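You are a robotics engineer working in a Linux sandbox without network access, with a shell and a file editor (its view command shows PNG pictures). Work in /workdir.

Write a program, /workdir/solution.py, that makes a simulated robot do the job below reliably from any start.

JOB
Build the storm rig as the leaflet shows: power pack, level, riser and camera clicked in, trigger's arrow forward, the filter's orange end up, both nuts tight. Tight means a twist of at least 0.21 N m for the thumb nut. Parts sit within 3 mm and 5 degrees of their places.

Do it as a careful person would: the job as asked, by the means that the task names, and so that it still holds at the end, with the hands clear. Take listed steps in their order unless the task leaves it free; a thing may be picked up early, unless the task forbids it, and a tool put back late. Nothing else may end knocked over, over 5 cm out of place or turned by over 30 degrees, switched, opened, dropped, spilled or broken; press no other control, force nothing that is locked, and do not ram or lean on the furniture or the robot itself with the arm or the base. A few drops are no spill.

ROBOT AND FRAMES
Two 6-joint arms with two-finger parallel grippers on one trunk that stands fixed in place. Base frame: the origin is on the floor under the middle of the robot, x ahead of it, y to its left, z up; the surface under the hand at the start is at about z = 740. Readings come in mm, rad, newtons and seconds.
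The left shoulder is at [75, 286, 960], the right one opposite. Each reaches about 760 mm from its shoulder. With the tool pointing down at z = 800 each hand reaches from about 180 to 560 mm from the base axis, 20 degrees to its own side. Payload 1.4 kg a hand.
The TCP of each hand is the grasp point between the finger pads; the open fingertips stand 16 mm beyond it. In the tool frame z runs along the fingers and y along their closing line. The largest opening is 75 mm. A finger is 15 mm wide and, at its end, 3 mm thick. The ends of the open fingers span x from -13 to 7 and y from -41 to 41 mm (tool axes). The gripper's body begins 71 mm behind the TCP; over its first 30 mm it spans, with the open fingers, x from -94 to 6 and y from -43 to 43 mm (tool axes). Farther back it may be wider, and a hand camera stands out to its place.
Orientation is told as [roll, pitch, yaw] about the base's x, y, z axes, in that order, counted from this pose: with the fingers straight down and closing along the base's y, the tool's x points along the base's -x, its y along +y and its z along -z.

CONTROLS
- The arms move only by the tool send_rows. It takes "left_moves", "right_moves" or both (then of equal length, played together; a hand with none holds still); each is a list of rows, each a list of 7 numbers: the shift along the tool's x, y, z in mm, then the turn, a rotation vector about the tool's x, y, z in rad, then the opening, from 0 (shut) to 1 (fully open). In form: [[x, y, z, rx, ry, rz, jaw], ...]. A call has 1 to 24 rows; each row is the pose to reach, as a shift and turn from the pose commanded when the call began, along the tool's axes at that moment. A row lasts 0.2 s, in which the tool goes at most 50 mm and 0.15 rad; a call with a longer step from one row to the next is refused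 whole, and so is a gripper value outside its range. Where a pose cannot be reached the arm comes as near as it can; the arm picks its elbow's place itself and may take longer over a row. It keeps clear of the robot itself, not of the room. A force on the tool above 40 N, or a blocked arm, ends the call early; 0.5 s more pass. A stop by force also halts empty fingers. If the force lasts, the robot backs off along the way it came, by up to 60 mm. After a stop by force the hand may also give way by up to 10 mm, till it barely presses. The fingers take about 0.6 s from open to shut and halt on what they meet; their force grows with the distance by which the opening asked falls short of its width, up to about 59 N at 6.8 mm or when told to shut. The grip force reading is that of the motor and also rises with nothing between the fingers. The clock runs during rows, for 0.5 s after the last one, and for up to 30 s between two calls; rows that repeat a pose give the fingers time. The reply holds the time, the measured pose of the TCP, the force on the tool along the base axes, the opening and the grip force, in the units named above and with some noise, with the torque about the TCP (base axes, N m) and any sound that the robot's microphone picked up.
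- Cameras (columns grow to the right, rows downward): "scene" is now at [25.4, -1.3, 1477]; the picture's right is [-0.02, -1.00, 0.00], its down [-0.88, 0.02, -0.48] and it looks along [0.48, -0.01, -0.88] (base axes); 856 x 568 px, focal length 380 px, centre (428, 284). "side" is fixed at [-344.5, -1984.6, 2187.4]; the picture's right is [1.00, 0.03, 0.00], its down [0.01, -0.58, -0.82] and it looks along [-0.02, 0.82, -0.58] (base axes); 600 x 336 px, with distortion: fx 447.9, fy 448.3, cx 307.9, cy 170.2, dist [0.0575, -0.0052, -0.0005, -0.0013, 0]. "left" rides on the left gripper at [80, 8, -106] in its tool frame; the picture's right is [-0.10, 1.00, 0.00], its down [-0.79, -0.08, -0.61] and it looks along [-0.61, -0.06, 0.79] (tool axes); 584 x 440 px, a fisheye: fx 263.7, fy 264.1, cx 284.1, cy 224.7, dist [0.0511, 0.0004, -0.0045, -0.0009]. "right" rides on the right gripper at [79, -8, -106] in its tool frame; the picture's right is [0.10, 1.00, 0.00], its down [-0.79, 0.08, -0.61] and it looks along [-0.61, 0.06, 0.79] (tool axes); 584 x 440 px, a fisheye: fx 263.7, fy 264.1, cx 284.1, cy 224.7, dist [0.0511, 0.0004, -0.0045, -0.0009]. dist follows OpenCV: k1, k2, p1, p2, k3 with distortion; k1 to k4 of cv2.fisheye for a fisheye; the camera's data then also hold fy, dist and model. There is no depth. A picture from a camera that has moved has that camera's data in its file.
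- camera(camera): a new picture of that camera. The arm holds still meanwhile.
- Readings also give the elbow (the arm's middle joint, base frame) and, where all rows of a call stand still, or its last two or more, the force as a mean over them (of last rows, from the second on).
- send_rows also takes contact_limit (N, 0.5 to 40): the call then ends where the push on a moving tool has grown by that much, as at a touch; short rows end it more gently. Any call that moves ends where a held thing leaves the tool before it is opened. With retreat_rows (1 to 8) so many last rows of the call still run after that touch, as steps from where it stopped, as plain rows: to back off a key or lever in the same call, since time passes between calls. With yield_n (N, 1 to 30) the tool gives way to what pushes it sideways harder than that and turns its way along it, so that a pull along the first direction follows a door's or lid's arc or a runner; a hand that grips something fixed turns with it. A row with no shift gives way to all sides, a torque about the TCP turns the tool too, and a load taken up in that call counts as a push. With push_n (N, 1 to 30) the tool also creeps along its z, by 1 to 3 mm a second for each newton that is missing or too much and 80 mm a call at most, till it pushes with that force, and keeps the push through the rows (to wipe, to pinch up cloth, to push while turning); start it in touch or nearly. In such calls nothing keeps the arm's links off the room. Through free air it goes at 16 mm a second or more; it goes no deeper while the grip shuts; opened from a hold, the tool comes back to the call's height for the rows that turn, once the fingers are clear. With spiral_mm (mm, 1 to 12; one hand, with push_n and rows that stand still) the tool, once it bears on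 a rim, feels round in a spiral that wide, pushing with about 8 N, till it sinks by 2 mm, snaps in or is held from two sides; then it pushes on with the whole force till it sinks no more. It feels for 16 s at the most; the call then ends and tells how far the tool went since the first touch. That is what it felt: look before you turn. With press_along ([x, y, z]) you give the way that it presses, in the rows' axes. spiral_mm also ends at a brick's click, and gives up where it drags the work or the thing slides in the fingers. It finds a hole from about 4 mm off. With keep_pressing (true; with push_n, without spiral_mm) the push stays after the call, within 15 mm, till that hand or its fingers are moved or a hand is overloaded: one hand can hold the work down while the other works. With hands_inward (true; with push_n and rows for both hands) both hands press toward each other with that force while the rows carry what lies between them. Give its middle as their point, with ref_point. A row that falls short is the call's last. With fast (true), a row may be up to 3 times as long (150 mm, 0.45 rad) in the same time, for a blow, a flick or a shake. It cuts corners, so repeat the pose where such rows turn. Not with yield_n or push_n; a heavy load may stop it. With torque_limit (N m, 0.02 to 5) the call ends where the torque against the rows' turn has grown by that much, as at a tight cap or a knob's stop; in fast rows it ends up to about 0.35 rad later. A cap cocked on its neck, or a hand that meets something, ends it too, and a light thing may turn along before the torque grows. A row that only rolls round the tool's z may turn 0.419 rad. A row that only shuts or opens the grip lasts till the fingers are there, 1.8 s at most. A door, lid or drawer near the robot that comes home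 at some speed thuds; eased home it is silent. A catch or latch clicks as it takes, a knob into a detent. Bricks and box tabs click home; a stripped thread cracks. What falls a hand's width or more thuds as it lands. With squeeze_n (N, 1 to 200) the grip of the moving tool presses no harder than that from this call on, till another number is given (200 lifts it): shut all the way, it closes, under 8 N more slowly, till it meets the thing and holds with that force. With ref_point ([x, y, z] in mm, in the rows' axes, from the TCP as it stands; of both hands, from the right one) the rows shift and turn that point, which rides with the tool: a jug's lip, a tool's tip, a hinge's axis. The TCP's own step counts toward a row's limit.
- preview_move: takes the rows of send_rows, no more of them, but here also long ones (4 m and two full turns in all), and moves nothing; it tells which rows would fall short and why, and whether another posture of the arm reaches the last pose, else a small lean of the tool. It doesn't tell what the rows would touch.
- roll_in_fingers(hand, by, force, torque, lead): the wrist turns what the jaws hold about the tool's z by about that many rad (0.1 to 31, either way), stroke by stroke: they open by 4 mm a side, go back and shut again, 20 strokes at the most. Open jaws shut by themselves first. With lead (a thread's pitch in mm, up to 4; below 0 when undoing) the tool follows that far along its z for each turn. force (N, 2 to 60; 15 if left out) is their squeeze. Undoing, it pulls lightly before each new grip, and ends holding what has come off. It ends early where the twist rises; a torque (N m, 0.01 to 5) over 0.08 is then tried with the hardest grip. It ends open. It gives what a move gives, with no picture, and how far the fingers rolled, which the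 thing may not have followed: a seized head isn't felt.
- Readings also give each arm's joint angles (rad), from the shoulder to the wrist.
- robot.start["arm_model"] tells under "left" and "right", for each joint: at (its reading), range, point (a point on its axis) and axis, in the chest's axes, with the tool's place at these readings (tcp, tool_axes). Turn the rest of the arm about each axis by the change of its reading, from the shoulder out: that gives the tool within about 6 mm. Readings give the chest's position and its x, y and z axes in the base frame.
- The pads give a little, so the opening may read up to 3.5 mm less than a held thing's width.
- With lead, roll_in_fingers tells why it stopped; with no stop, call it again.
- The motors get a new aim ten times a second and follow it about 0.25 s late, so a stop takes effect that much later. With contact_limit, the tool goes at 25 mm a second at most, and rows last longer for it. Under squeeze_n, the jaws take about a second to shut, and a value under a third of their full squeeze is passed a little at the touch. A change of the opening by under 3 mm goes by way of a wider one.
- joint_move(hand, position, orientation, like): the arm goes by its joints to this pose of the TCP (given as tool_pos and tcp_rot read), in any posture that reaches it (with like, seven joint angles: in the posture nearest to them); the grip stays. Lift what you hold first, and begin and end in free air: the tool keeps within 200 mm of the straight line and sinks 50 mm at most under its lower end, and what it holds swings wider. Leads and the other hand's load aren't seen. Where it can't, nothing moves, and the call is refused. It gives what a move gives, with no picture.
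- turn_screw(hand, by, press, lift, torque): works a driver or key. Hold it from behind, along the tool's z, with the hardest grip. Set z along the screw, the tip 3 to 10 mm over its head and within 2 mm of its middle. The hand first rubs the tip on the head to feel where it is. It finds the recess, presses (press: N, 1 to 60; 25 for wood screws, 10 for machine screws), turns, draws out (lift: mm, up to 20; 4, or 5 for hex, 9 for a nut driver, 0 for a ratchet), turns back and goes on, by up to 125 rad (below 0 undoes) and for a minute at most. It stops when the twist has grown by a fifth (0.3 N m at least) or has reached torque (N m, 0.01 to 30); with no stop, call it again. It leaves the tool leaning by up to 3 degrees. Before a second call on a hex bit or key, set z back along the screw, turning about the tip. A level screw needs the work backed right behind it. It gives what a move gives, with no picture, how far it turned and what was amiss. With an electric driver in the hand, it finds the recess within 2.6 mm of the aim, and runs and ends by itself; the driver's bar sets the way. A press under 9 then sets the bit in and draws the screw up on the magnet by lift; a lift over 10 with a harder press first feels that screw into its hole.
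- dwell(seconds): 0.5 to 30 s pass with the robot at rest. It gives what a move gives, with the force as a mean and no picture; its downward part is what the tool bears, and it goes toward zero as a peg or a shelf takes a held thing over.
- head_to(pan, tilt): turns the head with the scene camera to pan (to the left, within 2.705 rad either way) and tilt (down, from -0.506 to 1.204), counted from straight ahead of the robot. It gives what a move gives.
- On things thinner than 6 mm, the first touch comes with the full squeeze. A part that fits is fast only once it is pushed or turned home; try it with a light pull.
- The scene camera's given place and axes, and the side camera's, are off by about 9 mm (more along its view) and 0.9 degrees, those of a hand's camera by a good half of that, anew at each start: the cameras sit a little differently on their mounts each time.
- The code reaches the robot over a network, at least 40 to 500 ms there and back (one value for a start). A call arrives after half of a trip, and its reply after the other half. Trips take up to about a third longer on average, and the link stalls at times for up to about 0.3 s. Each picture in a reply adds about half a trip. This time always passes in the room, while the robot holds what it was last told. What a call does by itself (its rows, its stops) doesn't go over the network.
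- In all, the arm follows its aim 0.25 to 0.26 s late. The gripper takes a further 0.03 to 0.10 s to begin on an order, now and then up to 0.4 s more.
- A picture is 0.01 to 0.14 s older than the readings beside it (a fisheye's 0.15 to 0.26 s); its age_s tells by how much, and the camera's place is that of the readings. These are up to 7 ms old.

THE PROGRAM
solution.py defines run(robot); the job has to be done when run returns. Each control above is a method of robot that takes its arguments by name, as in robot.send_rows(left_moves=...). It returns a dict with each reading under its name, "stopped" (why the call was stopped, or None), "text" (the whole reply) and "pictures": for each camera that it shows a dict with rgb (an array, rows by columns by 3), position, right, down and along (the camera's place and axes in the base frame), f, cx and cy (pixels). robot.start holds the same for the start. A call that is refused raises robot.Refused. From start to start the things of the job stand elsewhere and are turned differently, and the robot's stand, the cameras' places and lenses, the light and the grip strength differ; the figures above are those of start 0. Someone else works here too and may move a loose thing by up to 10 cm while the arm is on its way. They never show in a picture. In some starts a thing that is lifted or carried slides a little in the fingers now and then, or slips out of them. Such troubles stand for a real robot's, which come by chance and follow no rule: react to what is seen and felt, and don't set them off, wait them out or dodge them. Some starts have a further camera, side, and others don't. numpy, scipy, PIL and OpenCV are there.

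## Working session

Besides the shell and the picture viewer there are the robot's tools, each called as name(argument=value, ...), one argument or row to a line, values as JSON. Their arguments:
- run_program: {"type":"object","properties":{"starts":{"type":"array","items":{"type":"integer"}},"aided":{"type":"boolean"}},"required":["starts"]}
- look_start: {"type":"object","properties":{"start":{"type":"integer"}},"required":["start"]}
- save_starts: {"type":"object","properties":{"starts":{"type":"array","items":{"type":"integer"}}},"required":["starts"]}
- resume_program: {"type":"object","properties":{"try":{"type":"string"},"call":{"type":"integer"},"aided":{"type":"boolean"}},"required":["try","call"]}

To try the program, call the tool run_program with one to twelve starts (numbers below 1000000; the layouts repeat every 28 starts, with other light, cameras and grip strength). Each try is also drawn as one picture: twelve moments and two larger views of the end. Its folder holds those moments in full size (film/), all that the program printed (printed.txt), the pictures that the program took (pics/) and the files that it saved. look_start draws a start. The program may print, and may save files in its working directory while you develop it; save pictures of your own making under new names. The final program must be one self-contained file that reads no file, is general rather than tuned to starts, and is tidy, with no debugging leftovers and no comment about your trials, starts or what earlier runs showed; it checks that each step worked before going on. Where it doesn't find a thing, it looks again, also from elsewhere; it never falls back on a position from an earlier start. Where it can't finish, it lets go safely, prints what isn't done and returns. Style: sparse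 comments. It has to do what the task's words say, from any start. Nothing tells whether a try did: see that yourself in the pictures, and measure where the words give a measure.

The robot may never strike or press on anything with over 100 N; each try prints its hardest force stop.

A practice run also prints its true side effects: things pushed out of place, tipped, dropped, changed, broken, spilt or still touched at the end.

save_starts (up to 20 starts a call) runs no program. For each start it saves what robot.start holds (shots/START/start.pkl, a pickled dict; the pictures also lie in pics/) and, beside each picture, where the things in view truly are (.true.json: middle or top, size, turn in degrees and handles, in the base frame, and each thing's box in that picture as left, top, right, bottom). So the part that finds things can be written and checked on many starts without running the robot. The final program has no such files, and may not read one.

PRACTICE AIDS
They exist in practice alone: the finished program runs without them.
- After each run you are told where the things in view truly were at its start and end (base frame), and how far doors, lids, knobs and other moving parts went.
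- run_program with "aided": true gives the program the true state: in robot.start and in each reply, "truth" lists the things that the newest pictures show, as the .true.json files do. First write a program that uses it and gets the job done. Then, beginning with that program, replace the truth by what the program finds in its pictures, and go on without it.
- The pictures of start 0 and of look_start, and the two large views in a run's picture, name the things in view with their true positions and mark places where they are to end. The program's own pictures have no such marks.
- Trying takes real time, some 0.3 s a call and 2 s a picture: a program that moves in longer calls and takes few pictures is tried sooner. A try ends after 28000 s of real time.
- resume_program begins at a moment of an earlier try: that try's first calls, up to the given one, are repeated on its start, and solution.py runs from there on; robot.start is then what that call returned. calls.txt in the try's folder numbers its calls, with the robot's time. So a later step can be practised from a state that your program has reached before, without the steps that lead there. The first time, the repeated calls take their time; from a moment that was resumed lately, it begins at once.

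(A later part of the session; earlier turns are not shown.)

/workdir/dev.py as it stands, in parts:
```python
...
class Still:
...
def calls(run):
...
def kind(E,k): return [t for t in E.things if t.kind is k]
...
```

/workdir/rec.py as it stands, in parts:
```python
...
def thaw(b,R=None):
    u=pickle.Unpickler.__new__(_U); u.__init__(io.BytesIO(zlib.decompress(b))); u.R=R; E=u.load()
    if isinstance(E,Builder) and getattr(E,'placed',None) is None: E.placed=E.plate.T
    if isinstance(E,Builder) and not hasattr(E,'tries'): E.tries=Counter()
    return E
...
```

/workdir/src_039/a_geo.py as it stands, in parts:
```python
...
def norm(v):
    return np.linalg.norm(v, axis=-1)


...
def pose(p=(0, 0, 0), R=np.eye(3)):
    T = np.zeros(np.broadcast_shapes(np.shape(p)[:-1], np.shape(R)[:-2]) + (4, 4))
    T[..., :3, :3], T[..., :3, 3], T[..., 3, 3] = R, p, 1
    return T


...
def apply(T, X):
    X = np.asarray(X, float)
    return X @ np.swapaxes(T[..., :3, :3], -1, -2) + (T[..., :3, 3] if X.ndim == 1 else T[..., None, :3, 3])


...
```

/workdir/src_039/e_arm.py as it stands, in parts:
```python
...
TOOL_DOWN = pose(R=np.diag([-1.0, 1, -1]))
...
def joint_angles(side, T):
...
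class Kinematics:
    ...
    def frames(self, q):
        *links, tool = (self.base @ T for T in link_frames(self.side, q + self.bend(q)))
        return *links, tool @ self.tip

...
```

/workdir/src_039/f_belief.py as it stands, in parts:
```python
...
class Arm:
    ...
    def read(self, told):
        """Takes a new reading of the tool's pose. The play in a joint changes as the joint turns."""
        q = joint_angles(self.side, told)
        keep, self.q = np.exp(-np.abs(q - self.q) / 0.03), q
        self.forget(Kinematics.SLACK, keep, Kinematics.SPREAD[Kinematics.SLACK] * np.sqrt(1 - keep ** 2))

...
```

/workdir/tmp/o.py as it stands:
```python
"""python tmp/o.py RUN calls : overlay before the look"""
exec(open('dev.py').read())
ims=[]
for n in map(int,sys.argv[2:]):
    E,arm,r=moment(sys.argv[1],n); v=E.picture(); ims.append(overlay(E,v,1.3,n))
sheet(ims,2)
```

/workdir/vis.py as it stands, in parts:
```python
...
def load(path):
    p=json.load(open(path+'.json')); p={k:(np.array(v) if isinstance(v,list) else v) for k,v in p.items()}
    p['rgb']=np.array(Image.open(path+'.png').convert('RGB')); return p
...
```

```bash
cd /workdir && cat src/c_parts.py | sed -n 1,168p | grep -n -i "weight" ; cat tmp/a.py | head -30; cat tmp/seq.py; cat dev.py
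```

```text
107:WEIGHT = Kind('round weight', [rod(GREY, 50, (0, 0), (0, 16), fillet=1, bore=10.5),
162:         (WEIGHT, None, (-92, 52, 9)), (WEIGHT, None, (92, 52, 9)),
exec(open('dev.py').read())
ims=[]
for run,n in (('016_start1',63),('016_start1',71),('016_start1',77),('016_start4',125),('016_start4',130),('016_start5',72),('016_start5',75),('016_start5',78)):
    E,arm,r=moment(run,n); t=kind(E,LEVEL)[0]; v,seen=E.look(arm,t); m=E.match(v,t); f=E.fit(m,*E.expected(v,t))
    ims.append(closeup(E,v,t,60,label=f'{n} {f.merit:.2f} c{m.colours(f.M)[1]:.2f}',things=[t,E.plate]))
for run,n in (('016_start5',94),('016_start5',97),('016_start5',102),('016_start5',107)):
    E,arm,r=moment(run,n); t=kind(E,PACK)[0]; v,seen=E.look(arm,t); m=E.match(v,t); f=E.fit(m,*E.expected(v,t))
    ims.append(closeup(E,v,t,120,label=f'{n} {f.merit:.2f} c{m.colours(f.M)[1]:.2f}',things=[t,E.plate]))
sheet(ims,4)
"""python tmp/seq.py RUN from to : commanded vs reached, per call"""
exec(open('dev.py').read())
L=calls(sys.argv[1]); lo,hi=map(int,sys.argv[2:4]); prev=None; E=None; st=None
def T(r,a): return pose(r[a+'_tool_pos'],Rotation.from_euler('xyz',r[a+'_tcp_rot']).as_matrix())@TOOL_DOWN
for name,kw,r,t in L:
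    if name=='note':
        if r[0]=='state': st=r[1]; E=None
        continue
    if name=='send_rows' and 'refused' not in r:
        if lo<=r['no']<=hi:
            E=E or thaw(st,Still(None))
            a='left' if 'left_moves' in kw else 'right'; rows=np.array(kw[a+'_moves']); s=1 if a=='right' else -1
            want=T(prev,a)@twist(rows[-1,:6]); arm=E.arms[a=='right']; q=joint_angles(s,T(r,a)); tip=apply(arm.kin.frames(q)[3],[0,0,16])
            print(r['no'],a[0],len(rows),{k:v for k,v in kw.items() if 'moves' not in k and k!='press_along'},'step',(want-T(prev,a))[:3,3].round(0),'miss',(T(r,a)-want)[:3,3].round(0),'dq',(q-joint_angles(s,want)).round(2),'q',q,'tip',tip.round(0),'F',r[a+'_wrist_force'],(r['stopped'] or '')[-30:])
        prev=r
    elif name=='camera' and lo<=r['no']<=hi: print(r['no'],kw)
import os
os.environ['OMP_NUM_THREADS']=os.environ['OPENBLAS_NUM_THREADS']='1'
import sys,glob,pickle,json,time
from PIL import Image
for _f in sorted(glob.glob('/workdir/src/*.py')): exec(compile(open(_f).read(),_f,'exec'))
cv2.setNumThreads(1)
np.set_printoptions(precision=2,suppress=True,linewidth=200)
def logs(pat):
    out=[]
    for f in sorted(glob.glob(f'/workdir/runs/{pat}/log.pkl')):
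        for tag,c,r in pickle.load(open(f,'rb')): out.append((f.split('/')[-2],tag,c,r))
    return out
def sheet(ims,cols,name='/workdir/tmp/m.png'):
    ims=list(ims); h=max(i.shape[0] for i in ims); w=max(i.shape[1] for i in ims)
    ims=[np.pad(i,((0,h-i.shape[0]),(0,w-i.shape[1]),(0,0))) for i in ims]
    while len(ims)%cols: ims.append(np.zeros_like(ims[0]))
    Image.fromarray(np.vstack([np.hstack(ims[i:i+cols]) for i in range(0,len(ims),cols)])).save(name)
PAL=[(255,0,255),(0,255,255),(0,255,0),(255,0,0)]
def zoom(view,c,span,n=500,draw=(),gamma=.7,label=None):
    """virtual camera on point c (camera frame); draw = list of uv arrays"""
    a=unit(c); D=np.linalg.norm(c); u=unit(-EX+a[0]*a) if view.fisheye is not None else unit(EX-a[0]*a); v=np.cross(a,u); s=(np.arange(n)-n/2)*span/n
    uv=view.project(c+s[None,:,None]*u+s[:,None,None]*v).astype(np.float32)
    im=cv2.remap(view.raw,uv,None,cv2.INTER_CUBIC); im=(255*np.clip(im/255,0,1)**gamma).astype(np.uint8)
    for k,pts in enumerate(draw):
        if not len(pts): continue
        d=view.rays(pts); d=d*(D/(d@a))[:,None]; xy=np.c_[d@u,d@v]*n/span+n/2
        for x,y in xy:
            if 0<=x<n and 0<=y<n: cv2.circle(im,(int(x*16),int(y*16)),14,PAL[k%4],-1,cv2.LINE_AA,4)
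    if label is not None: cv2.putText(im,str(label),(3,16),0,.55,(255,0,0),2)
    return im
def overlay(E,view,k=1.,label=None,crop=None):
    im=cv2.resize(np.clip(view.rgb*170,0,255).astype(np.uint8),None,fx=k,fy=k,interpolation=cv2.INTER_CUBIC)
    for t in E.present():
        m=Match(view,[(t.shape,np.eye(4))],E.scene(view,[t])); M=inv(view.camera.T)@t.T
        e=m.edges(M,m.nearby(M),int(np.clip(m.size(M)*2.5*k,15,250)))
        for x,y in (e.uv+.5)*k-.5: cv2.circle(im,(int(x*16),int(y*16)),9,PAL[0],-1,cv2.LINE_AA,4)
    if crop: im=np.ascontiguousarray(im[int(crop[1]*k):int(crop[3]*k),int(crop[0]*k):int(crop[2]*k)])
    if label is not None: cv2.putText(im,str(label),(3,16),0,.55,(255,0,0),2)
    return im
def truth_of(s):
    T={}
    for f in sorted(glob.glob(f'/workdir/shots/{s%28}/pics/*.true.json')):
        for t in json.load(open(f))['things']: T[(t['name'],tuple(t['centre']))]=t
    return list(T.values())
def errors(E,truth):
    out={}
    for i,t in enumerate(E.things):
        ts=[u for u in truth if u['name']==t.kind.name]
        if t not in E.present(): out[t]=None; continue
        if not ts: continue
        c=apply(t.T,t.shape.middle); u=min(ts,key=lambda u:norm(np.array(u['centre'])-c))
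        out[t]=np.r_[c-u['centre'],0 if t.kind.round else np.degrees(wrap(yaw_of(t.T)-np.radians(u['yaw']),t.kind.period))]
    return out
def short(t): return t.kind.name.split()[-1][:4]
class Still:
    def __init__(s,start): s.start=start
def calls(run):
    d=glob.glob(f'/workdir/runs/{run}')[-1]; L=pickle.load(open(d+'/calls.pkl','rb')); n=L[0][2].get('offset',0)
    F={c:sorted(glob.glob(f'{d}/pics/*_{c}.png'),key=lambda f:int(f.split('/')[-1].split('_')[0])) for c in ('left','right','scene','side')}
    for name,kw,r,t in L:
        if name=='note': continue
        r['no']=n
        for c,p in r.get('pictures',{}).items(): p['file']=F[c].pop(0) if F.get(c) else None
        n+=1
    return L
def pic(p): return {**p,'rgb':np.array(Image.open(p['file']).convert('RGB'))}
exec(open('/workdir/rec.py').read()); np.set_printoptions(precision=2)
def start_of(L): return {**L[0][2],'pictures':{k:pic(p) for k,p in L[0][2]['pictures'].items()}}
def shots_of(E,L):
    for name,kw,r,t in L[1:]:
        if name=='note' or 'refused' in r: continue
        if 'left_tool_pos' in r: E.take(r)
        for c,p in r['pictures'].items():
            yield {a.name:a for a in E.arms}.get(c),pic(p),r
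RUNS14=[f'014_start{s}' for s in (30,31,32,34,35,36,45,47,50,52,54,55)]
def moment(run,n):
    """state just before picture call n, the view, and the arm"""
    L=calls(run); k=-1; state=None
    for name,kw,r,t in L:
        if name=='note':
            if r[0]=='state': state=r[1]
        elif 'refused' not in r and r['no']==n:
            E=thaw(state,Still(None)); c=kw['camera']; arm={a.name:a for a in E.arms}.get(c); p=pic(r['pictures'][c])
            E.picture=lambda a=None:E.view(p,arm); return E,arm,r
def closeup(E,v,t,span=None,n=400,label=None,things=None):
    M=inv(v.camera.T)@t.T; d=[]
    for u in things or [t]:
        m=Match(v,[(u.shape,np.eye(4))],E.scene(v,[u])); N=inv(v.camera.T)@u.T; d.append(m.edges(N,m.nearby(N),300).uv)
    return zoom(v,apply(M,t.shape.middle),span or 2.6*t.shape.reach,n,d,label=label)
def kind(E,k): return [t for t in E.things if t.kind is k]
def state(run,n,R=None):
    """last frozen state at or before call n"""
    L=calls(run); st=None
    for name,kw,r,t in L:
        if name=='note':
            if r[0]=='state': st=r[1]
            if r[0]=='mark': st=r[3]
        elif 'refused' not in r and r['no']>n: break
    E=thaw(st,R or Still(None)); return E
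def tilt(g): return round(float(np.degrees(lean_of(g.T@TOOL_DOWN))))
def wl(found): return sorted((round(float(c),1),a.name[0],tilt(g)) for (a,g),c in found.items())[:8]
Thing.astray=False; Thing.front=0.0
```

```bash
cd /workdir && grep -n "Setback\|drag\|Stopped\|Not done" runs/039_start171/printed.txt | cut -c1-200 | head -50; python show.py 039_start171 1 200 400 | cut -c1-200 | head -90; sed -n 105,112p src/c_parts.py
```

```text
1:cpu 138 calls 295 ["('PRINT', 'Not done: round weight, camera riser, silver camera, lightning trigger, filter holder, square dark filter, tall graduated filter, roof post, roof post, rain roof, thum
== 039_start171
201 look plat0.70/7 roof0.98/3 stan0.62/2 weig0.94/1 post0.93/1
201 held weig0.55/3
204 look plat0.68/12 roof0.98/0 stan0.66/3 weig0.94/1 post0.91/1
204 held weig0.57/0
208 look plat0.68/3 roof0.98/1 stan0.63/2 weig0.93/0 post0.91/0
208 held weig0.61/0
208 aimed [-1.9 -1. 25.8]
212 lowered [0.2 0.3 2.3]
213 look plat0.64/2 roof1.00/2 stan0.60/1 weig0.93/3 post0.91/0
213 held weig0.59/1
213 seen [0.2 0.6 3. ]
216 look plat0.70/7 roof0.99/1 stan0.63/3 weig0.94/1 post0.88/0 post0.90/0 weig0.78/1
216 left [-0.1 0.1 -0.1] None True
216 drag round weight [-71.7 -35.4 0. ] 1.4
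219 look ?stan0.24/7 weig0.84/65
223 look ?stan0.23/9 weig0.81/29
227 l 7 {'contact_limit': 4} [715.7 109.9 797.1] F [-6. 3. 1.] w 0.0 stopped in row 4 (left hand): touch
233 trace 
233 PRINT Setback: the left arm fell short of its way.
238 survey plat0.89/1 roof0.98/4 leaf0.90/12 rise0.85/1 nut0.92/6 nut0.83/1 trig0.85/3 came0.84/2 !weig0.06/10 FOUND weig 79mm 4deg hold0.90/2
238 drag round weight [-71.7 -35.4 0. ] 2.1
240 l 22  [702.1 114.9 796.3] F [0. 0. -2.] w 14.1 stopped in row 21 (left hand): the force on the tool passed its limit at 40 N (the readings are from after the stop)
240 trace 
240 PRINT Setback: the left arm was stopped on its way.
245 survey plat0.88/1 roof0.98/4 leaf0.90/12 rise0.84/1 nut0.91/7 nut0.84/1 trig0.86/4 came0.84/2 weig0.94/0 hold0.92/2
245 drag round weight [-71.7 -35.4 0. ] 1.3
248 look ?stan0.36/35 weig0.92/48
250 l 3  [720.2 113. 795.4] F [5. -3. -2.] w 0.0 stopped in row 3 (left hand): the force on the tool passed its limit at 40 N (the readings are from after the stop)
250 trace 
250 PRINT Setback: the left hand met something on its way.
254 survey plat0.89/2 roof0.98/6 leaf0.89/15 rise0.84/1 nut0.92/3 nut0.82/0 trig0.85/4 came0.82/2 hold0.90/1
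258 look ?stan0.36/35 post0.61/18 post0.65/13
258 guesses [713.6 122.6 747. ] [(0.9, [717.0, 120.0, 742.0], 0), (0.9, [717.0, 121.0, 743.0], 0), (0.31, [713.0, 126.0, 747.0], 95)]
260 look weig0.92/2
262 look stan0.89/3 weig0.46/11 post0.87/1
262 decide round weight [(0.34, 0), (0.76, 1), (0.76, 1), (0.84, 0), (-0.09, 95), (0.09, 90), (0.76, 1), (0.8, 0), (0.75, 1), (-0.08, 88), (0.06, 90), (0.76, 1), (0.76, 1), (0.82, 0), (-0.09, 97), (0.
262 drag round weight [-39.2 -69.7 0. ] 2.5
265 look weig0.84/12
266 l 6  [716.7 116. 793.3] F [-7. 4. -0.] w 0.0 stopped in row 4 (left hand): the force on the tool passed its limit at 40 N (the readings are from after the stop)
266 trace 
266 PRINT Setback: the left hand met something on its way.
270 survey plat0.87/2 roof0.98/5 leaf0.89/15 rise0.84/1 nut0.91/3 nut0.83/0 trig0.85/4 came0.82/2 weig0.95/42 hold0.90/1
270 drag round weight [-87.1 -82.5 0. ] 2.3
273 look weig0.83/14
277 look weig0.84/12
281 l 8 {'contact_limit': 4} [718.2 111.8 795.1] F [3. -1. 0.] w 0.0 stopped in row 2 (left hand): touch
288 trace 
288 PRINT Setback: the left arm fell short of its way.
292 survey plat0.87/2 roof0.98/6 leaf0.89/15 rise0.85/1 nut0.91/3 nut0.83/0 trig0.85/4 came0.81/2 !weig0.00/0 FOUND weig 114mm 39deg hold0.90/1
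292 trace 
292 PRINT Setback: there is no way to bring a round weight to its place.
293 survey plat0.88/2 roof0.98/6 leaf0.89/14 rise0.85/1 nut0.92/3 nut0.84/0 trig0.85/4 came0.83/2 weig0.95/0 hold0.91/1
293 trace 
293 PRINT Setback: there is no way to bring a round weight to its place.
294 survey plat0.87/2 roof0.98/6 leaf0.89/15 rise0.84/1 nut0.92/3 nut0.83/0 trig0.85/4 came0.83/2 weig0.95/0 hold0.91/1
294 trace 
294 PRINT Setback: there is no way to bring a round weight to its place.
295 survey plat0.88/2 roof0.98/5 leaf0.89/15 rise0.85/1 nut0.92/3 nut0.84/0 trig0.85/4 came0.83/2 weig0.95/0 hold0.91/1
295 trace 
295 PRINT Setback: there is no way to bring a round weight to its place.
295 PRINT Stopped: too many setbacks.
295 PRINT Not done: round weight, camera riser, silver camera, lightning trigger, filter holder, square dark filter, tall graduated filter, roof post, roof post, rain roof, thumb nut, thumb nut.
            + grip((0, 0, 32), ALONG_X, 70.6, 4),
            entry=13, mass=0.2, top=(0, 0, 40), clicks=True, falls=ENDS + SIDES)
WEIGHT = Kind('round weight', [rod(GREY, 50, (0, 0), (0, 16), fillet=1, bore=10.5),
                               rod(HOLE, 10.5, (0, 0), (0, 15))], 0,
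              grip((0, 0, 11.5), [0], 50) + grip((-4, 0, 14), [0], 50, 3, TILTS[4:9]), entry=25.5, drop=1.5,
              mass=0.25, top=(0, 0, 16), falls=[(0, 0), (0, 90)])
RISER = Kind('camera riser', [box(BLUE, 36.3, 46.3, (0, 39.7)), box(BLUE, 48.1, 66, (39.7, 45)),
                              *frame(BLUE, (0, 0), (38.1, 56.3), (48.1, 66), (45, 52)),
```

```bash
cd /workdir && python tmp/sd.py '03[4-9]_*' 1 | grep -i "drag" | cut -c1-420
```

```text
== 034_start72 aside-nut levelr0[1] packr50[2] weighl10[2] 124!round weight slipped out of fingers. weighr20[2] weighl30[2] riserr0[2] camerr0[0] triggr10[0] >0 triggr10[0] holder12[4] darkr10[1] 313!square dark filter slipped out of fingers. 326!there is no way to bring a square dark filter to drag-dark darkr180[10] flush 380PASSl 400witness(0,0,0,-0,-0,1) gradr10[1] postl30[0] postl10[0] roofl20[0] 511!rain roof sl
== 034_start82 aside-nut levelr0[1] packr0[0] weighr0[1] 119!round weight slipped out of fingers. weighl7[10] 144PASSr drag-weigh weighl48[13] >0 weighr0[2] aside-camer riserr56[12] >0 riserr0[1] camerr0[2] triggr10[0] holder54[11] >0 holder0[1] darkr20[2] gradr30[2] postl50[6] 464!roof post slipped out of fingers. postl50[6] postr70[7] 568!roof post does not stand as expected. postr55[8] 622!fingers did not get hold
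== 035_start86 aside-nut levelr0[1] packl50[5] >0 packr0[1] weighl20[2] drag-weigh weighl44[4] 227!round weight does not stand as expected. weighl39[16] >0 weighl38[2] riserr0[1] camerr44[1] triggr20[3] holder0[1] darkr10[2] gradr10[1] postl38[3] 454!left arm cannot reach there. postr10[0] 482witness(-1,0,-1,-0,-0,-2) postl20[0] 526witness(1,0,-1,-0,-0,-2) roofl30[0] nutl0[1] >0 nutr0[1] nutl0[1] >0 nutr0[1] 982!The 
== 035_start87 aside-roof aside-nut levelr0[2] 99!a move was refused: row 1 steps farther than a r levelr12[3] packr20[9] >0 packr0[0] weighl0[1] 178!left arm cannot reach there. weighl20[3] 196!ground plate does not stand as expected. drag-weigh weighl44[5] riserr0[1] camerr10[1] triggr38[12] >0 triggr20[0] holder10[2] darkr20[2] gradr29[2] postl30[1] postl20[0] 512witness(-2,0,-2,-1,-2,-3) roofl20[0] nutr0[1] nutl0
== 035_start93 aside-nut levelr12[2] packr38[2] >0 packr0[1] weighl10[2] weighl38[4] riserr10[1] camerr0[1] triggr0[0] >0 triggr10[0] holder10[2] darkr10[2] gradr10[1] 347!tall graduated filter slipped out of fingers. drag-grad gradr180[10] flush 390PASSl 409witness(1,0,-1,0,-1,0) postl30[1] postl20[0] roofl30[0] nutr0[1] 620!there is no way to bring a thumb nut to its plac nutr49[14] >0 nutl0[2] 767!The storm rig is
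== 036_start118 aside-nut 41!thumb nut does not stand as expected. aside-nut levelr0[1] packr50[2] weighl38[2] drag-weigh weighl47[12] >0 weighr0[2] riserr0[1] camerr0[1] >0 camerr10[1] triggr10[2] holder20[2] >0 holder10[2] darkr10[2] gradr20[1] postl20[0] postl30[0] 470witness(-0,0,-1,0,1,1) roofl20[0] nutr0[1] nutl0[1] 795!The storm rig is built.
== 036_start126 aside-nut levelr0[1] packr44[2] >0 packr12[1] weighl44[3] drag-weigh 212!left arm fell short of its way. drag-weigh weighl30[4] riserr0[1] camerr0[1] triggr0[0] >0 triggr10[0] holder10[1] >0 holder10[1] darkr10[2] gradr20[1] postl30[1] postl20[0] 503witness(0,0,-0,-0,-0,0) roofl20[0] nutl0[1] >0 nutr0[1] nutl0[2] 859!The storm rig is built.
== 036_start133 aside-nutX aside-nut levelr0[1] aside-nut packr30[1] weighl0[1] weighl38[2] riserr0[1] camerr0[1] triggr27[9] >0 triggr10[0] holder0[1] darkr2[1] gradr10[1] postl38[1] 412witness(6,-0,11,1,-2,-2) 453!roof post is not in its seat. postr21[1] 490!roof post does not stand as expected. postl38[1] drag-post 558!roof post has not moved as expected. postr48[9] 583PASSl 602witness(0,0,0,0,-0,3) roofl30[1] 624
== 037_start140 aside-nutX levelr0[1] aside-nut aside-camer packr30[9] >0 126!power pack slipped out of fingers. packr25[5] >0 packr0[0] weighl38[3] weighl44[4] riserr20[8] >0 riserr0[1] camerr0[0] 314!no lightning trigger is in sight. triggr12[1] >0 triggr20[0] holder0[2] darkr10[2] gradr20[1] postl30[1] postl20[0] 496witness(-0,0,1,-0,1,1) roofl20[0] nutl0[2] >0 548!thumb nut slipped out of fingers. nutl0[3] >0 nut
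== 037_start142 aside-nut levelr10[3] packl50[5] >0 packr0[0] weighl20[2] drag-weigh weighl50[11] >0 199!there is no room to set round weight down. >90 weighl42[9] >0 weighr20[2] riserr0[1] camerr20[1] triggr20[2] holder0[1] darkr2[2] gradr10[1] postl60[7] postl20[0] 478witness(-1,0,-1,-0,0,0) roofl38[1] nutl0[1] >0 nutr0[1] 673!there is no way to bring a thumb nut to its plac nutr15[14] 679!thumb nut does not stand 
== 037_start143 aside-roof aside-nut levelr12[1] packr20[9] >0 packr10[0] weighl0[1] drag-weigh weighl44[11] 222!left hand met something on its way. weighl44[6] 234!left hand met something on its way. weighl44[9] 247!left hand met something on its way. drag-weigh weighl38[9] riserr0[1] camerr10[1] triggr32[12] 360!lightning trigger does not stand as expected. 363!there is no way to bring a lightning trigger to  370!S
== 037_start166 aside-nut levelr0[1] packr0[0] weighl0[1] drag-weigh 221!left arm fell short of its way. weighl51[12] 228!round weight does not stand as expected. weighl44[6] aside-camer riserr60[12] >0 riserl20[1] camerr20[1] >0 camerr0[1] triggr10[0] holder51[11] >0 holder0[1] darkr20[2] gradr30[2] postl50[6] postl30[1] roofl38[1] 619!rain roof is not in its seat. 642!rain roof is not home. roofr31[1] 648!rain roofTraceback (most recent call last):
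  File "/workdir/tmp/sd.py", line 14, in <module>
    if k in('RETRIEVED','END'): s=f'{n}{k[0]}'+(f'{best:.2f}' if k!='END' else '')+(f'{v(r[2])}{r[3]}' if r[1] else '-')+(f'/{v(r[4][0])}{r[4][1]}' if r[4] else '')
                                                                                                          ~^^^
IndexError: tuple index out of range
```

```bash
cd /workdir && python tmp/seq.py 039_start171 217 234 | cut -c1-260; python tmp/seq.py 039_start171 271 289 | cut -c1-260
```

```text
217 l 13 {} step [208.  42.  80.] miss [-2.  1.  2.] dq [ 0.   -0.03  0.04 -0.02 -0.    0.01] q [ 0.51  0.99  0.78  0.85  1.82 -1.23] tip [610.  97. 880.] F [-6.0, 3.2, -1.1] 
218 l 13 {} step [ 93.  32. -93.] miss [ 1.  0. -5.] dq [-0.    0.02 -0.02  0.01 -0.01 -0.01] q [ 0.44  1.3   0.81  0.28  1.99 -1.91] tip [713. 125. 776.] F [7.2, -3.3, -2.0] 
219 {'camera': 'left'}
220 l 4 {} step [ 5. -1. -7.] miss [0. 0. 4.] dq [-0.   -0.01  0.01 -0.01 -0.   -0.01] q [ 0.44  1.33  0.79  0.25  2.   -1.92] tip [719. 124. 773.] F [-2.0, 0.6, 0.7] 
221 l 3 {} step [-1. -0. -5.] miss [ 2. -0.  4.] dq [ 0.   -0.   -0.01  0.    0.   -0.  ] q [ 0.44  1.34  0.77  0.26  2.   -1.91] tip [719. 123. 772.] F [-6.3, 2.9, 1.5] 
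222 l 3 {} step [-2.  1. -4.] miss [-2.  1. -5.] dq [ 0.    0.    0.01  0.    0.   -0.  ] q [ 0.44  1.34  0.79  0.26  2.   -1.91] tip [715. 125. 763.] F [4.2, -2.4, -0.4] 
223 {'camera': 'left'}
224 l 3 {} step [ 4. -3. -1.] miss [ 2. -0.  6.] dq [ 0.   -0.   -0.01  0.01  0.    0.  ] q [ 0.44  1.36  0.74  0.27  2.   -1.91] tip [718. 122. 766.] F [-6.1, 2.6, 1.4] 
225 l 4 {} step [-2.  0. -6.] miss [-0.  1. -1.] dq [ 0.    0.    0.01 -0.02  0.01  0.  ] q [ 0.44  1.37  0.76  0.24  2.   -1.91] tip [716. 123. 759.] F [6.1, -3.0, -0.1] 
226 l 3 {} step [-0. -0.  1.] miss [ 1. -0.  3.] dq [-0.   -0.01 -0.    0.01 -0.01  0.  ] q [ 0.44  1.36  0.75  0.27  1.99 -1.91] tip [716. 122. 763.] F [-6.2, 3.1, 1.5] 
227 l 7 {'contact_limit': 4} step [ -0.  -0. -12.] miss [-0.  0.  9.] dq [ 0.   -0.02  0.01  0.01  0.01  0.  ] q [ 0.44  1.37  0.74  0.26  1.99 -1.9 ] tip [716. 122. 760.] F [-6.1, 3.1, 0.8] , as far along as the tool got
228 l 6 {'push_n': 8} step [0. 0. 0.] miss [ 5. -1. -4.] dq [ 0.    0.04 -0.05 -0.02  0.01 -0.  ] q [ 0.44  1.41  0.7   0.24  2.   -1.9 ] tip [722. 121. 756.] F [-5.8, 2.2, 6.3] 
229 l 6 {'push_n': 8} step [-18.  -9.  -1.] miss [10. -3. -2.] dq [ 0.    0.05 -0.05 -0.07  0.02 -0.01] q [ 0.47  1.38  0.82  0.1   2.04 -1.89] tip [715. 109. 754.] F [-4.3, 1.3, 8.2] 
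230 l 7 {'push_n': 8} step [-28.  -7.  -2.] miss [ 3. -0. -7.] dq [-0.    0.02 -0.01 -0.02 -0.01  0.01] q [ 0.49  1.29  0.98  0.09  2.03 -1.84] tip [688. 102. 746.] F [3.0, 1.3, 8.4] 
231 l 7 {'push_n': 8} step [-21.  -9.  -1.] miss [4. 5. 3.] dq [-0.01  0.01 -0.   -0.02  0.02  0.01] q [ 0.52  1.24  1.09  0.04  2.07 -1.82] tip [672.  99. 749.] F [7.4, 2.3, 9.6] 
232 l 8 {'push_n': 8} step [-22. -14.  -1.] miss [-3. -0. -2.] dq [ 0.   -0.    0.    0.02 -0.   -0.  ] q [ 0.56  1.19  1.18  0.06  2.07 -1.79] tip [646.  85. 747.] F [7.2, 1.5, 9.0] 
233 l 5 {} step [ 0.  0. 25.] miss [-14.  -2. -28.] dq [ 0.01  0.03 -0.01  0.09 -0.05  0.  ] q [ 0.57  1.16  1.18  0.19  2.03 -1.79] tip [630.  85. 745.] F [0.1, -0.4, -1.0] 
234 l 5 {} step [-18.  -6.  23.] miss [-1. -1. -1.] dq [-0.   -0.   -0.    0.02 -0.01 -0.01] q [ 0.6   1.05  1.27  0.23  2.03 -1.77] tip [611.  78. 768.] F [3.6, -1.8, -1.5] 
271 l 20 {} step [448.  39.   4.] miss [-1. -2.  3.] dq [ 0.   -0.   -0.01  0.01 -0.    0.01] q [-0.38  0.67  0.94  0.98  1.83 -1.04] tip [504. 567. 980.] F [-5.1, -2.0, -1.2] 
272 l 20 {} step [ 200. -462. -193.] miss [ -2.   3. -11.] dq [-0.    0.01  0.02 -0.01 -0.   -0.  ] q [ 0.44  1.36  0.77  0.17  2.02 -1.83] tip [720. 124. 771.] F [7.3, -3.5, -2.6] 
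273 {'camera': 'left'}
274 l 3 {} step [-1.  1. -5.] miss [1. 1. 2.] dq [-0.   -0.01  0.01 -0.02 -0.   -0.  ] q [ 0.44  1.35  0.82  0.11  2.02 -1.83] tip [720. 126. 767.] F [-1.4, -0.7, -0.5] 
275 l 3 {} step [-0. -1. -1.] miss [ 2. -2.  6.] dq [ 0.   -0.   -0.   -0.01  0.   -0.  ] q [ 0.44  1.35  0.8   0.12  2.02 -1.83] tip [722. 123. 773.] F [-4.9, 2.0, 0.7] 
276 l 4 {} step [-2.  1. -6.] miss [ 0. -0. -1.] dq [ 0.    0.   -0.01  0.01 -0.    0.  ] q [ 0.44  1.36  0.79  0.14  2.02 -1.82] tip [720. 125. 767.] F [0.9, 0.2, 0.1] 
277 {'camera': 'left'}
278 l 4 {} step [ -2.  -0. -10.] miss [-0.  0. -0.] dq [-0.    0.   -0.01  0.01  0.    0.  ] q [ 0.44  1.37  0.8   0.12  2.02 -1.82] tip [717. 123. 757.] F [-2.1, 0.7, 1.6] 
279 l 3 {} step [ 1. -1.  2.] miss [ 0.  2. -1.] dq [-0.    0.    0.01 -0.02  0.01 -0.  ] q [ 0.44  1.37  0.81  0.1   2.03 -1.82] tip [719. 124. 758.] F [4.8, -2.6, -0.6] 
280 l 3 {} step [ 0. -2.  2.] miss [-0.  1. -1.] dq [-0.    0.    0.   -0.01  0.01 -0.  ] q [ 0.44  1.37  0.81  0.11  2.03 -1.82] tip [719. 123. 758.] F [-1.0, 0.6, -1.1] 
281 l 8 {'contact_limit': 4} step [ -0.  -0. -12.] miss [-0. -0. 12.] dq [ 0.   -0.03  0.01  0.02  0.    0.  ] q [ 0.44  1.37  0.81  0.11  2.03 -1.82] tip [718. 123. 758.] F [3.0, -1.1, 0.2] , as far along as the tool got
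282 l 6 {'push_n': 8} step [0. 0. 0.] miss [ 6. -1. -4.] dq [ 0.    0.05 -0.06 -0.01  0.01  0.  ] q [ 0.44  1.42  0.75  0.09  2.04 -1.82] tip [725. 121. 754.] F [0.6, -0.2, 4.5] 
283 l 7 {'push_n': 8} step [-18. -17.  -1.] miss [6. 9. 3.] dq [-0.01  0.03 -0.03 -0.03  0.04 -0.02] q [ 0.47  1.4   0.82  0.02  2.11 -1.8 ] tip [715. 114. 758.] F [0.1, 5.5, 9.8] 
284 l 10 {'push_n': 8} step [-24. -27.  -1.] miss [ 0. -3. -5.] dq [ 0.    0.01 -0.   -0.02 -0.02  0.01] q [ 0.53  1.33  0.93  0.03  2.08 -1.74] tip [690.  85. 752.] F [2.3, 4.0, 7.8] 
285 l 7 {'push_n': 8} step [-18. -14.  -1.] miss [3. 4. 3.] dq [-0.    0.   -0.   -0.02  0.02  0.  ] q [ 0.56  1.31  0.98  0.01  2.14 -1.71] tip [676.  75. 756.] F [6.5, 3.1, 9.0] 
286 l 8 {'push_n': 8} step [-21. -21.  -1.] miss [-2. -2. -2.] dq [ 0.   -0.    0.01  0.01 -0.01  0.01] q [ 0.61  1.27  1.04  0.04  2.14 -1.66] tip [652.  53. 753.] F [6.1, 2.1, 7.3] 
287 l 7 {'push_n': 8} step [-16. -15.  -1.] miss [0. 3. 2.] dq [-0.   -0.01  0.01 -0.01  0.01 -0.  ] q [ 0.65  1.26  1.07  0.03  2.18 -1.63] tip [638.  41. 755.] F [6.2, 3.2, 10.3] 
288 l 5 {} step [ 0.  0. 25.] miss [-12. -10. -30.] dq [ 0.01  0.03 -0.01  0.06 -0.08  0.  ] q [ 0.66  1.22  1.08  0.14  2.11 -1.63] tip [624.  33. 750.] F [3.0, -1.2, -1.5] 
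289 l 5 {} step [-21.  -5.  21.] miss [-2.  0. -3.] dq [-0.   -0.    0.01  0.01 -0.01 -0.  ] q [ 0.69  1.12  1.2   0.15  2.11 -1.6 ] tip [602.  29. 769.] F [3.1, -2.7, -1.5] 
```

```bash
cd /workdir && cat > tmp/elb.py <<'EOF'
exec(open('dev.py').read())
rows=[]
for d in sorted(glob.glob('runs/03[4-9]_*')):
    try: L=pickle.load(open(d+'/calls.pkl','rb'))
    except Exception as e: continue
    for name,kw,r,t in L:
        if name=='send_rows' and 'refused' not in r:
            a='left' if 'left_moves' in kw else 'right'; s=1 if a=='right' else -1
            T=pose(r[a+'_tool_pos'],Rotation.from_euler('xyz',r[a+'_tcp_rot']).as_matrix())@TOOL_DOWN
            q=joint_angles(s,T); st=r['stopped'] or ''
            rows.append((q[2],'40 N' in st,'contact_limit' in kw,'touch' in st, 'push_n' in kw))
R=np.array(rows,float)
for lo,hi in zip([0,.5,.6,.65,.7,.75,.8,.9,1,1.2],[.5,.6,.65,.7,.75,.8,.9,1,1.2,3.2]):
    m=(R[:,0]>=lo)&(R[:,0]<hi); print(lo,hi,m.sum(),'40N',R[m,1].sum(),'contact calls',R[m,2].sum(),'touch',R[m,3].sum())
EOF
python tmp/elb.py
```

```text
0 0.5 26 40N 0.0 contact calls 5.0 touch 0.0
0.5 0.6 144 40N 0.0 contact calls 35.0 touch 0.0
0.6 0.65 140 40N 5.0 contact calls 31.0 touch 0.0
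0.65 0.7 180 40N 0.0 contact calls 42.0 touch 0.0
0.7 0.75 311 40N 0.0 contact calls 98.0 touch 0.0
0.75 0.8 448 40N 0.0 contact calls 130.0 touch 0.0
0.8 0.9 1417 40N 0.0 contact calls 514.0 touch 0.0
0.9 1 2100 40N 0.0 contact calls 530.0 touch 0.0
1 1.2 4149 40N 0.0 contact calls 936.0 touch 0.0
1.2 3.2 29104 40N 3.0 contact calls 5503.0 touch 0.0
```

```bash
cd /workdir && python tmp/o.py 039_start171 219 223 273 277 >/dev/null 2>&1; python -c "
from PIL import Image; print(Image.open('/workdir/tmp/m.png').size)"; cat tmp/x_roof.py; cat tmp/x_main.py
```

```text
(1518, 1144)
def tr(R,tag):
    T={t['name']:t for t in R.last.get('truth',[])}
    R.note('TRUTH',tag,*[(n[-4:],T[n]['centre'],T[n]['yaw'],T[n].get('tilt')) for n in ('rain roof','ground plate') if n in T])
def trials(E,R):
    seat=E.seat_of(12); rng=np.random.default_rng(int(abs(R.start['left_tool_pos'][0])*10))
    for k,(yaw,off,wit) in enumerate([(0,0,True),(1.5,2,True),(-2.5,3,False),(0,4,False),(3.5,1,False)]):
        try:
            arm=E.fetch(12); part=arm.held; a=rng.uniform(0,2*PI)
            s=seat._replace(at=seat.at@twist([off*np.cos(a),off*np.sin(a),0,0,0,np.radians(yaw)]))
            twin=E.held_twin(seat_costs,arm,seat.base.T@seat.at,seat.base)
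            R.note('TRIAL',k,yaw,off,arm.name)
            E.engage(arm,s,twin,0*EZ,wit); short=short_of(s,part)
            E.picture(); tr(R,'after'); R.note('RESULT',k,round(short,1))
            E.reach(arm,pose((18+HOVER-short)*EZ)@arm.T,4,8)
        except Setback as e:
            print(f'Setback: {e}'); E.recover(True)
_wit0=Skills.witness
def _wit(s,arm,base):
    y=lambda:np.degrees(wrap(yaw_of(arm.held.T)-yaw_of(base.T),PI)); p=lambda:(inv(base.T)@arm.held.T)[:3,3]
    a,pa=y(),p(); _wit0(s,arm,base)
    if arm.held.kind is ROOF: s.note('WIT',round(a,2),round(y(),2),p()-pa); tr(s.robot,'wit')
Skills.witness=_wit
def main(R):
    E=Builder(R); E.swing_clear(); E.persist(E.tour); E.persist(E.place_plate)
    for step in (10,11): E.persist(E.do_step,step,tries=4)
    E.note('mark',12,R.n,freeze(E)); trials(E,R)
    E.persist(E.do_step,12,tries=3); E.leave(); R.note('END')
def main(R): _run(R)
```

View /workdir/tmp/m.png

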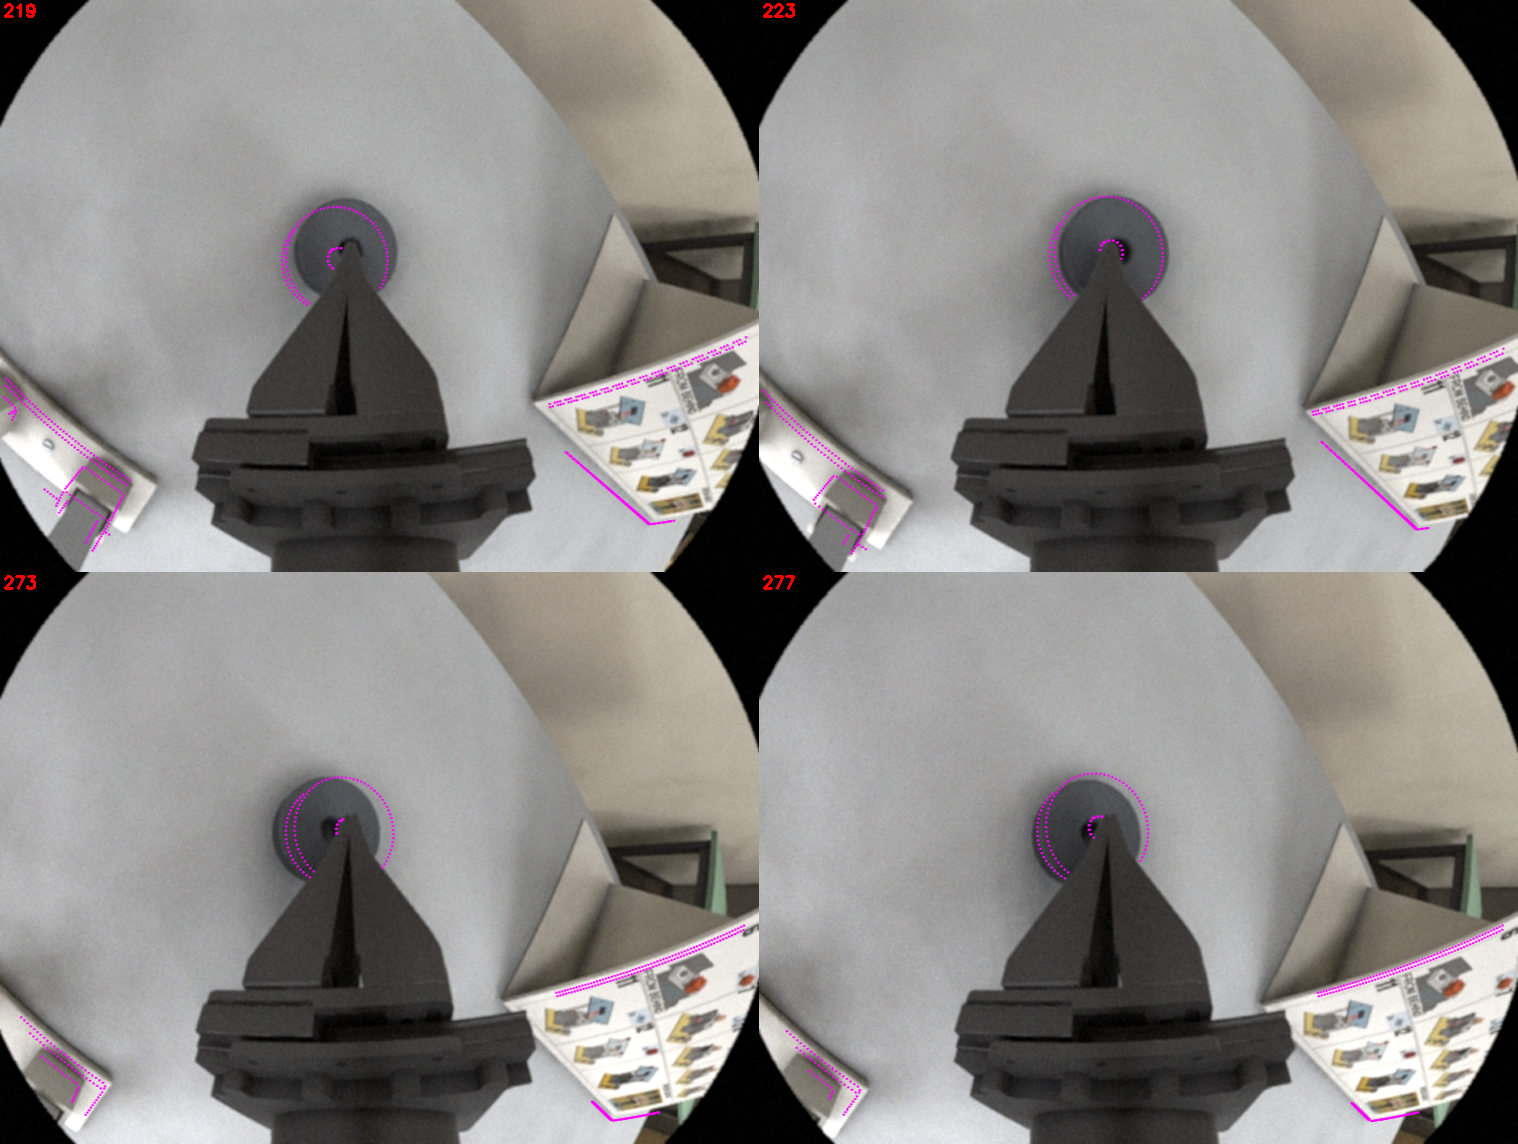

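```bash
cd /workdir && cat > tmp/drags.py <<'EOF'
exec(open('dev.py').read())
def T(r,a): return pose(r[a+'_tool_pos'],Rotation.from_euler('xyz',r[a+'_tcp_rot']).as_matrix())@TOOL_DOWN
for d in sorted(glob.glob('runs/'+sys.argv[1])):
    try: L=pickle.load(open(d+'/calls.pkl','rb'))
    except Exception as e: continue
    on=None; n=0; st=None
    for k,(name,kw,r,t) in enumerate(L):
        if name=='note':
            if r[0]=='state': st=r[1]
            if r[0]=='drag': on=r[1]; seq=[]
            continue
        n+=1
        if on and name=='send_rows' and 'refused' not in r:
            if kw.get('push_n')==8: seq.append((kw,r,n,st))
            elif seq:
                a='left' if 'left_moves' in seq[0][0] else 'right'; s=1 if a=='right' else -1
                A,B=T(seq[0][1],a),T(seq[-1][1],a); q=joint_angles(s,A)
                try: E=thaw(seq[0][3],Still(None))
                except Exception: E=None
                tips=[apply(E.arms[a=='right'].kin.frames(joint_angles(s,T(x[1],a)))[3],[0,0,16]) for x in seq] if E else None
                res=None
                if E:
                    w=min([t for t in E.things if t.kind.name==on],key=lambda t:norm(t.T[:3,3]-tips[0])); i=E.things.index(w); c=0
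                    for nm,_,rr,_ in L[k:]:
                        if nm=='note' and rr[0]=='state':
                            c+=1
                            if c==2: res=(thaw(rr[1],Still(None)).things[i].T[:2,3]-w.T[:2,3]).round(); break
                    print(d[5:],seq[0][2],on[-6:],a[0],'at',w.T[:2,3].round(),'lean',round(np.degrees(np.arccos(-A[2,2]))),'xz %.2f yz %.2f'%(A[2,0],A[2,1]),'q2 %.2f'%q[2],'tip0',(tips[0]-w.T[:3,3]).round(),'z',[round(p[2]-w.T[2,3]) for p in tips[1:]],'moved',(B-A)[:2,3].round(),'part',res)
                on=None
EOF
python tmp/drags.py '03[4-9]_*' 2>&1 | cut -c1-230
```

```text
034_start72 363 filter r at [ 266. -268.] lean 5 xz 0.04 yz -0.08 q2 2.27 tip0 [17. 32. -1.] z [-2, -5, -6] moved [-23. -42.] part [ -7. -12.]
034_start82 188 weight l at [709. 158.] lean 55 xz -0.81 yz 0.06 q2 0.67 tip0 [ 5.  0. 14.] z [14, 13, 13] moved [-41. -23.] part [-50. -21.]
035_start86 202 weight l at [611. 324.] lean 65 xz -0.07 yz -0.90 q2 1.16 tip0 [ 0. -2. 15.] z [16, 15, 13] moved [48. -1.] part [16. -2.]
035_start86 218 weight l at [626. 322.] lean 63 xz -0.28 yz -0.84 q2 1.17 tip0 [ 1. -2. 15.] z [15, 17, 1] moved [35. 30.] part [36. 29.]
035_start87 229 weight l at [722. 114.] lean 53 xz 0.34 yz 0.73 q2 0.73 tip0 [ 8. -3. 13.] z [12, 11, 11] moved [-43. -28.] part [-43. -29.]
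035_start93 370 filter r at [ 214. -170.] lean 11 xz 0.19 yz -0.01 q2 2.53 tip0 [-30. -35.   3.] z [3, 3, 3, 3, 3] moved [ 80. -97.] part [ 73. -85.]
036_start118 171 weight l at [666. 414.] lean 39 xz 0.25 yz -0.58 q2 0.93 tip0 [ 6. -3. 17.] z [17, 16, 16] moved [ 4. 51.] part [ 7. 43.]
036_start126 208 weight l at [722. 166.] lean 52 xz 0.51 yz 0.60 q2 0.60 tip0 [ 5.  2. 17.] z [20, 17, 17, 17] moved [-59. -57.] part [-0. -1.]
036_start126 229 weight l at [722. 167.] lean 60 xz -0.52 yz -0.69 q2 0.55 tip0 [ 6.  4. 15.] z [14, 13, 12, 12, 12] moved [-89. -82.] part [-97. -80.]
036_start133 550 f post r at [ 332. -220.] lean 18 xz -0.27 yz 0.16 q2 1.84 tip0 [  3.  73. 159.] z [138, 127, 114, 98, 74, 50, 30] moved [135. -91.] part [-0.  0.]
037_start140 728 mb nut l at [219. 332.] lean 1 xz 0.01 yz 0.02 q2 2.68 tip0 [-4. -2.  1.] z [0, -12, -14, -13, -14] moved [145.  -0.] part [144.  -2.]
037_start142 177 weight l at [605. 324.] lean 60 xz -0.40 yz -0.76 q2 1.23 tip0 [ 2. -1. 16.] z [14, 14, 14] moved [49. -2.] part [48. -2.]
037_start143 206 weight l at [725. 116.] lean 55 xz 0.41 yz 0.71 q2 0.72 tip0 [ 8. -4. 12.] z [12, 11, 11] moved [-46. -11.] part [-46. -10.]
037_start143 277 weight l at [681. 107.] lean 46 xz 0.42 yz 0.58 q2 0.94 tip0 [ 5.  0. 15.] z [14, 14, 13] moved [-34. -36.] part [-38. -36.]
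037_start166 218 weight l at [697. 166.] lean 52 xz -0.76 yz -0.18 q2 0.68 tip0 [ 9.  1. 13.] z [13, 12, 11] moved [-33. -36.] part [-33. -36.]
039_start171 229 weight l at [714. 124.] lean 50 xz 0.51 yz 0.58 q2 0.70 tip0 [ 8. -3. 16.] z [14, 6, 9, 8] moved [-77. -38.] part [-3. -2.]
039_start171 283 weight l at [720. 123.] lean 56 xz 0.47 yz 0.68 q2 0.75 tip0 [ 5. -1. 14.] z [18, 12, 16, 13, 15] moved [-90. -84.] part [-6. -1.]
039_start174 175 weight l at [677. 430.] lean 36 xz 0.42 yz -0.41 q2 0.96 tip0 [ 6. -3. 17.] z [17, 16, 16, 16] moved [-19.  78.] part [-22.  79.]
039_start182 169 weight l at [602. 320.] lean 36 xz -0.27 yz -0.52 q2 1.32 tip0 [ 3. -0. 14.] z [13, 13] moved [47. 10.] part [50.  6.]
039_start182 226 weight l at [721. 183.] lean 64 xz -0.50 yz -0.75 q2 0.77 tip0 [ 7.  2. 16.] z [15, 13, 13, 13] moved [-71. -34.] part [-75. -29.]
```

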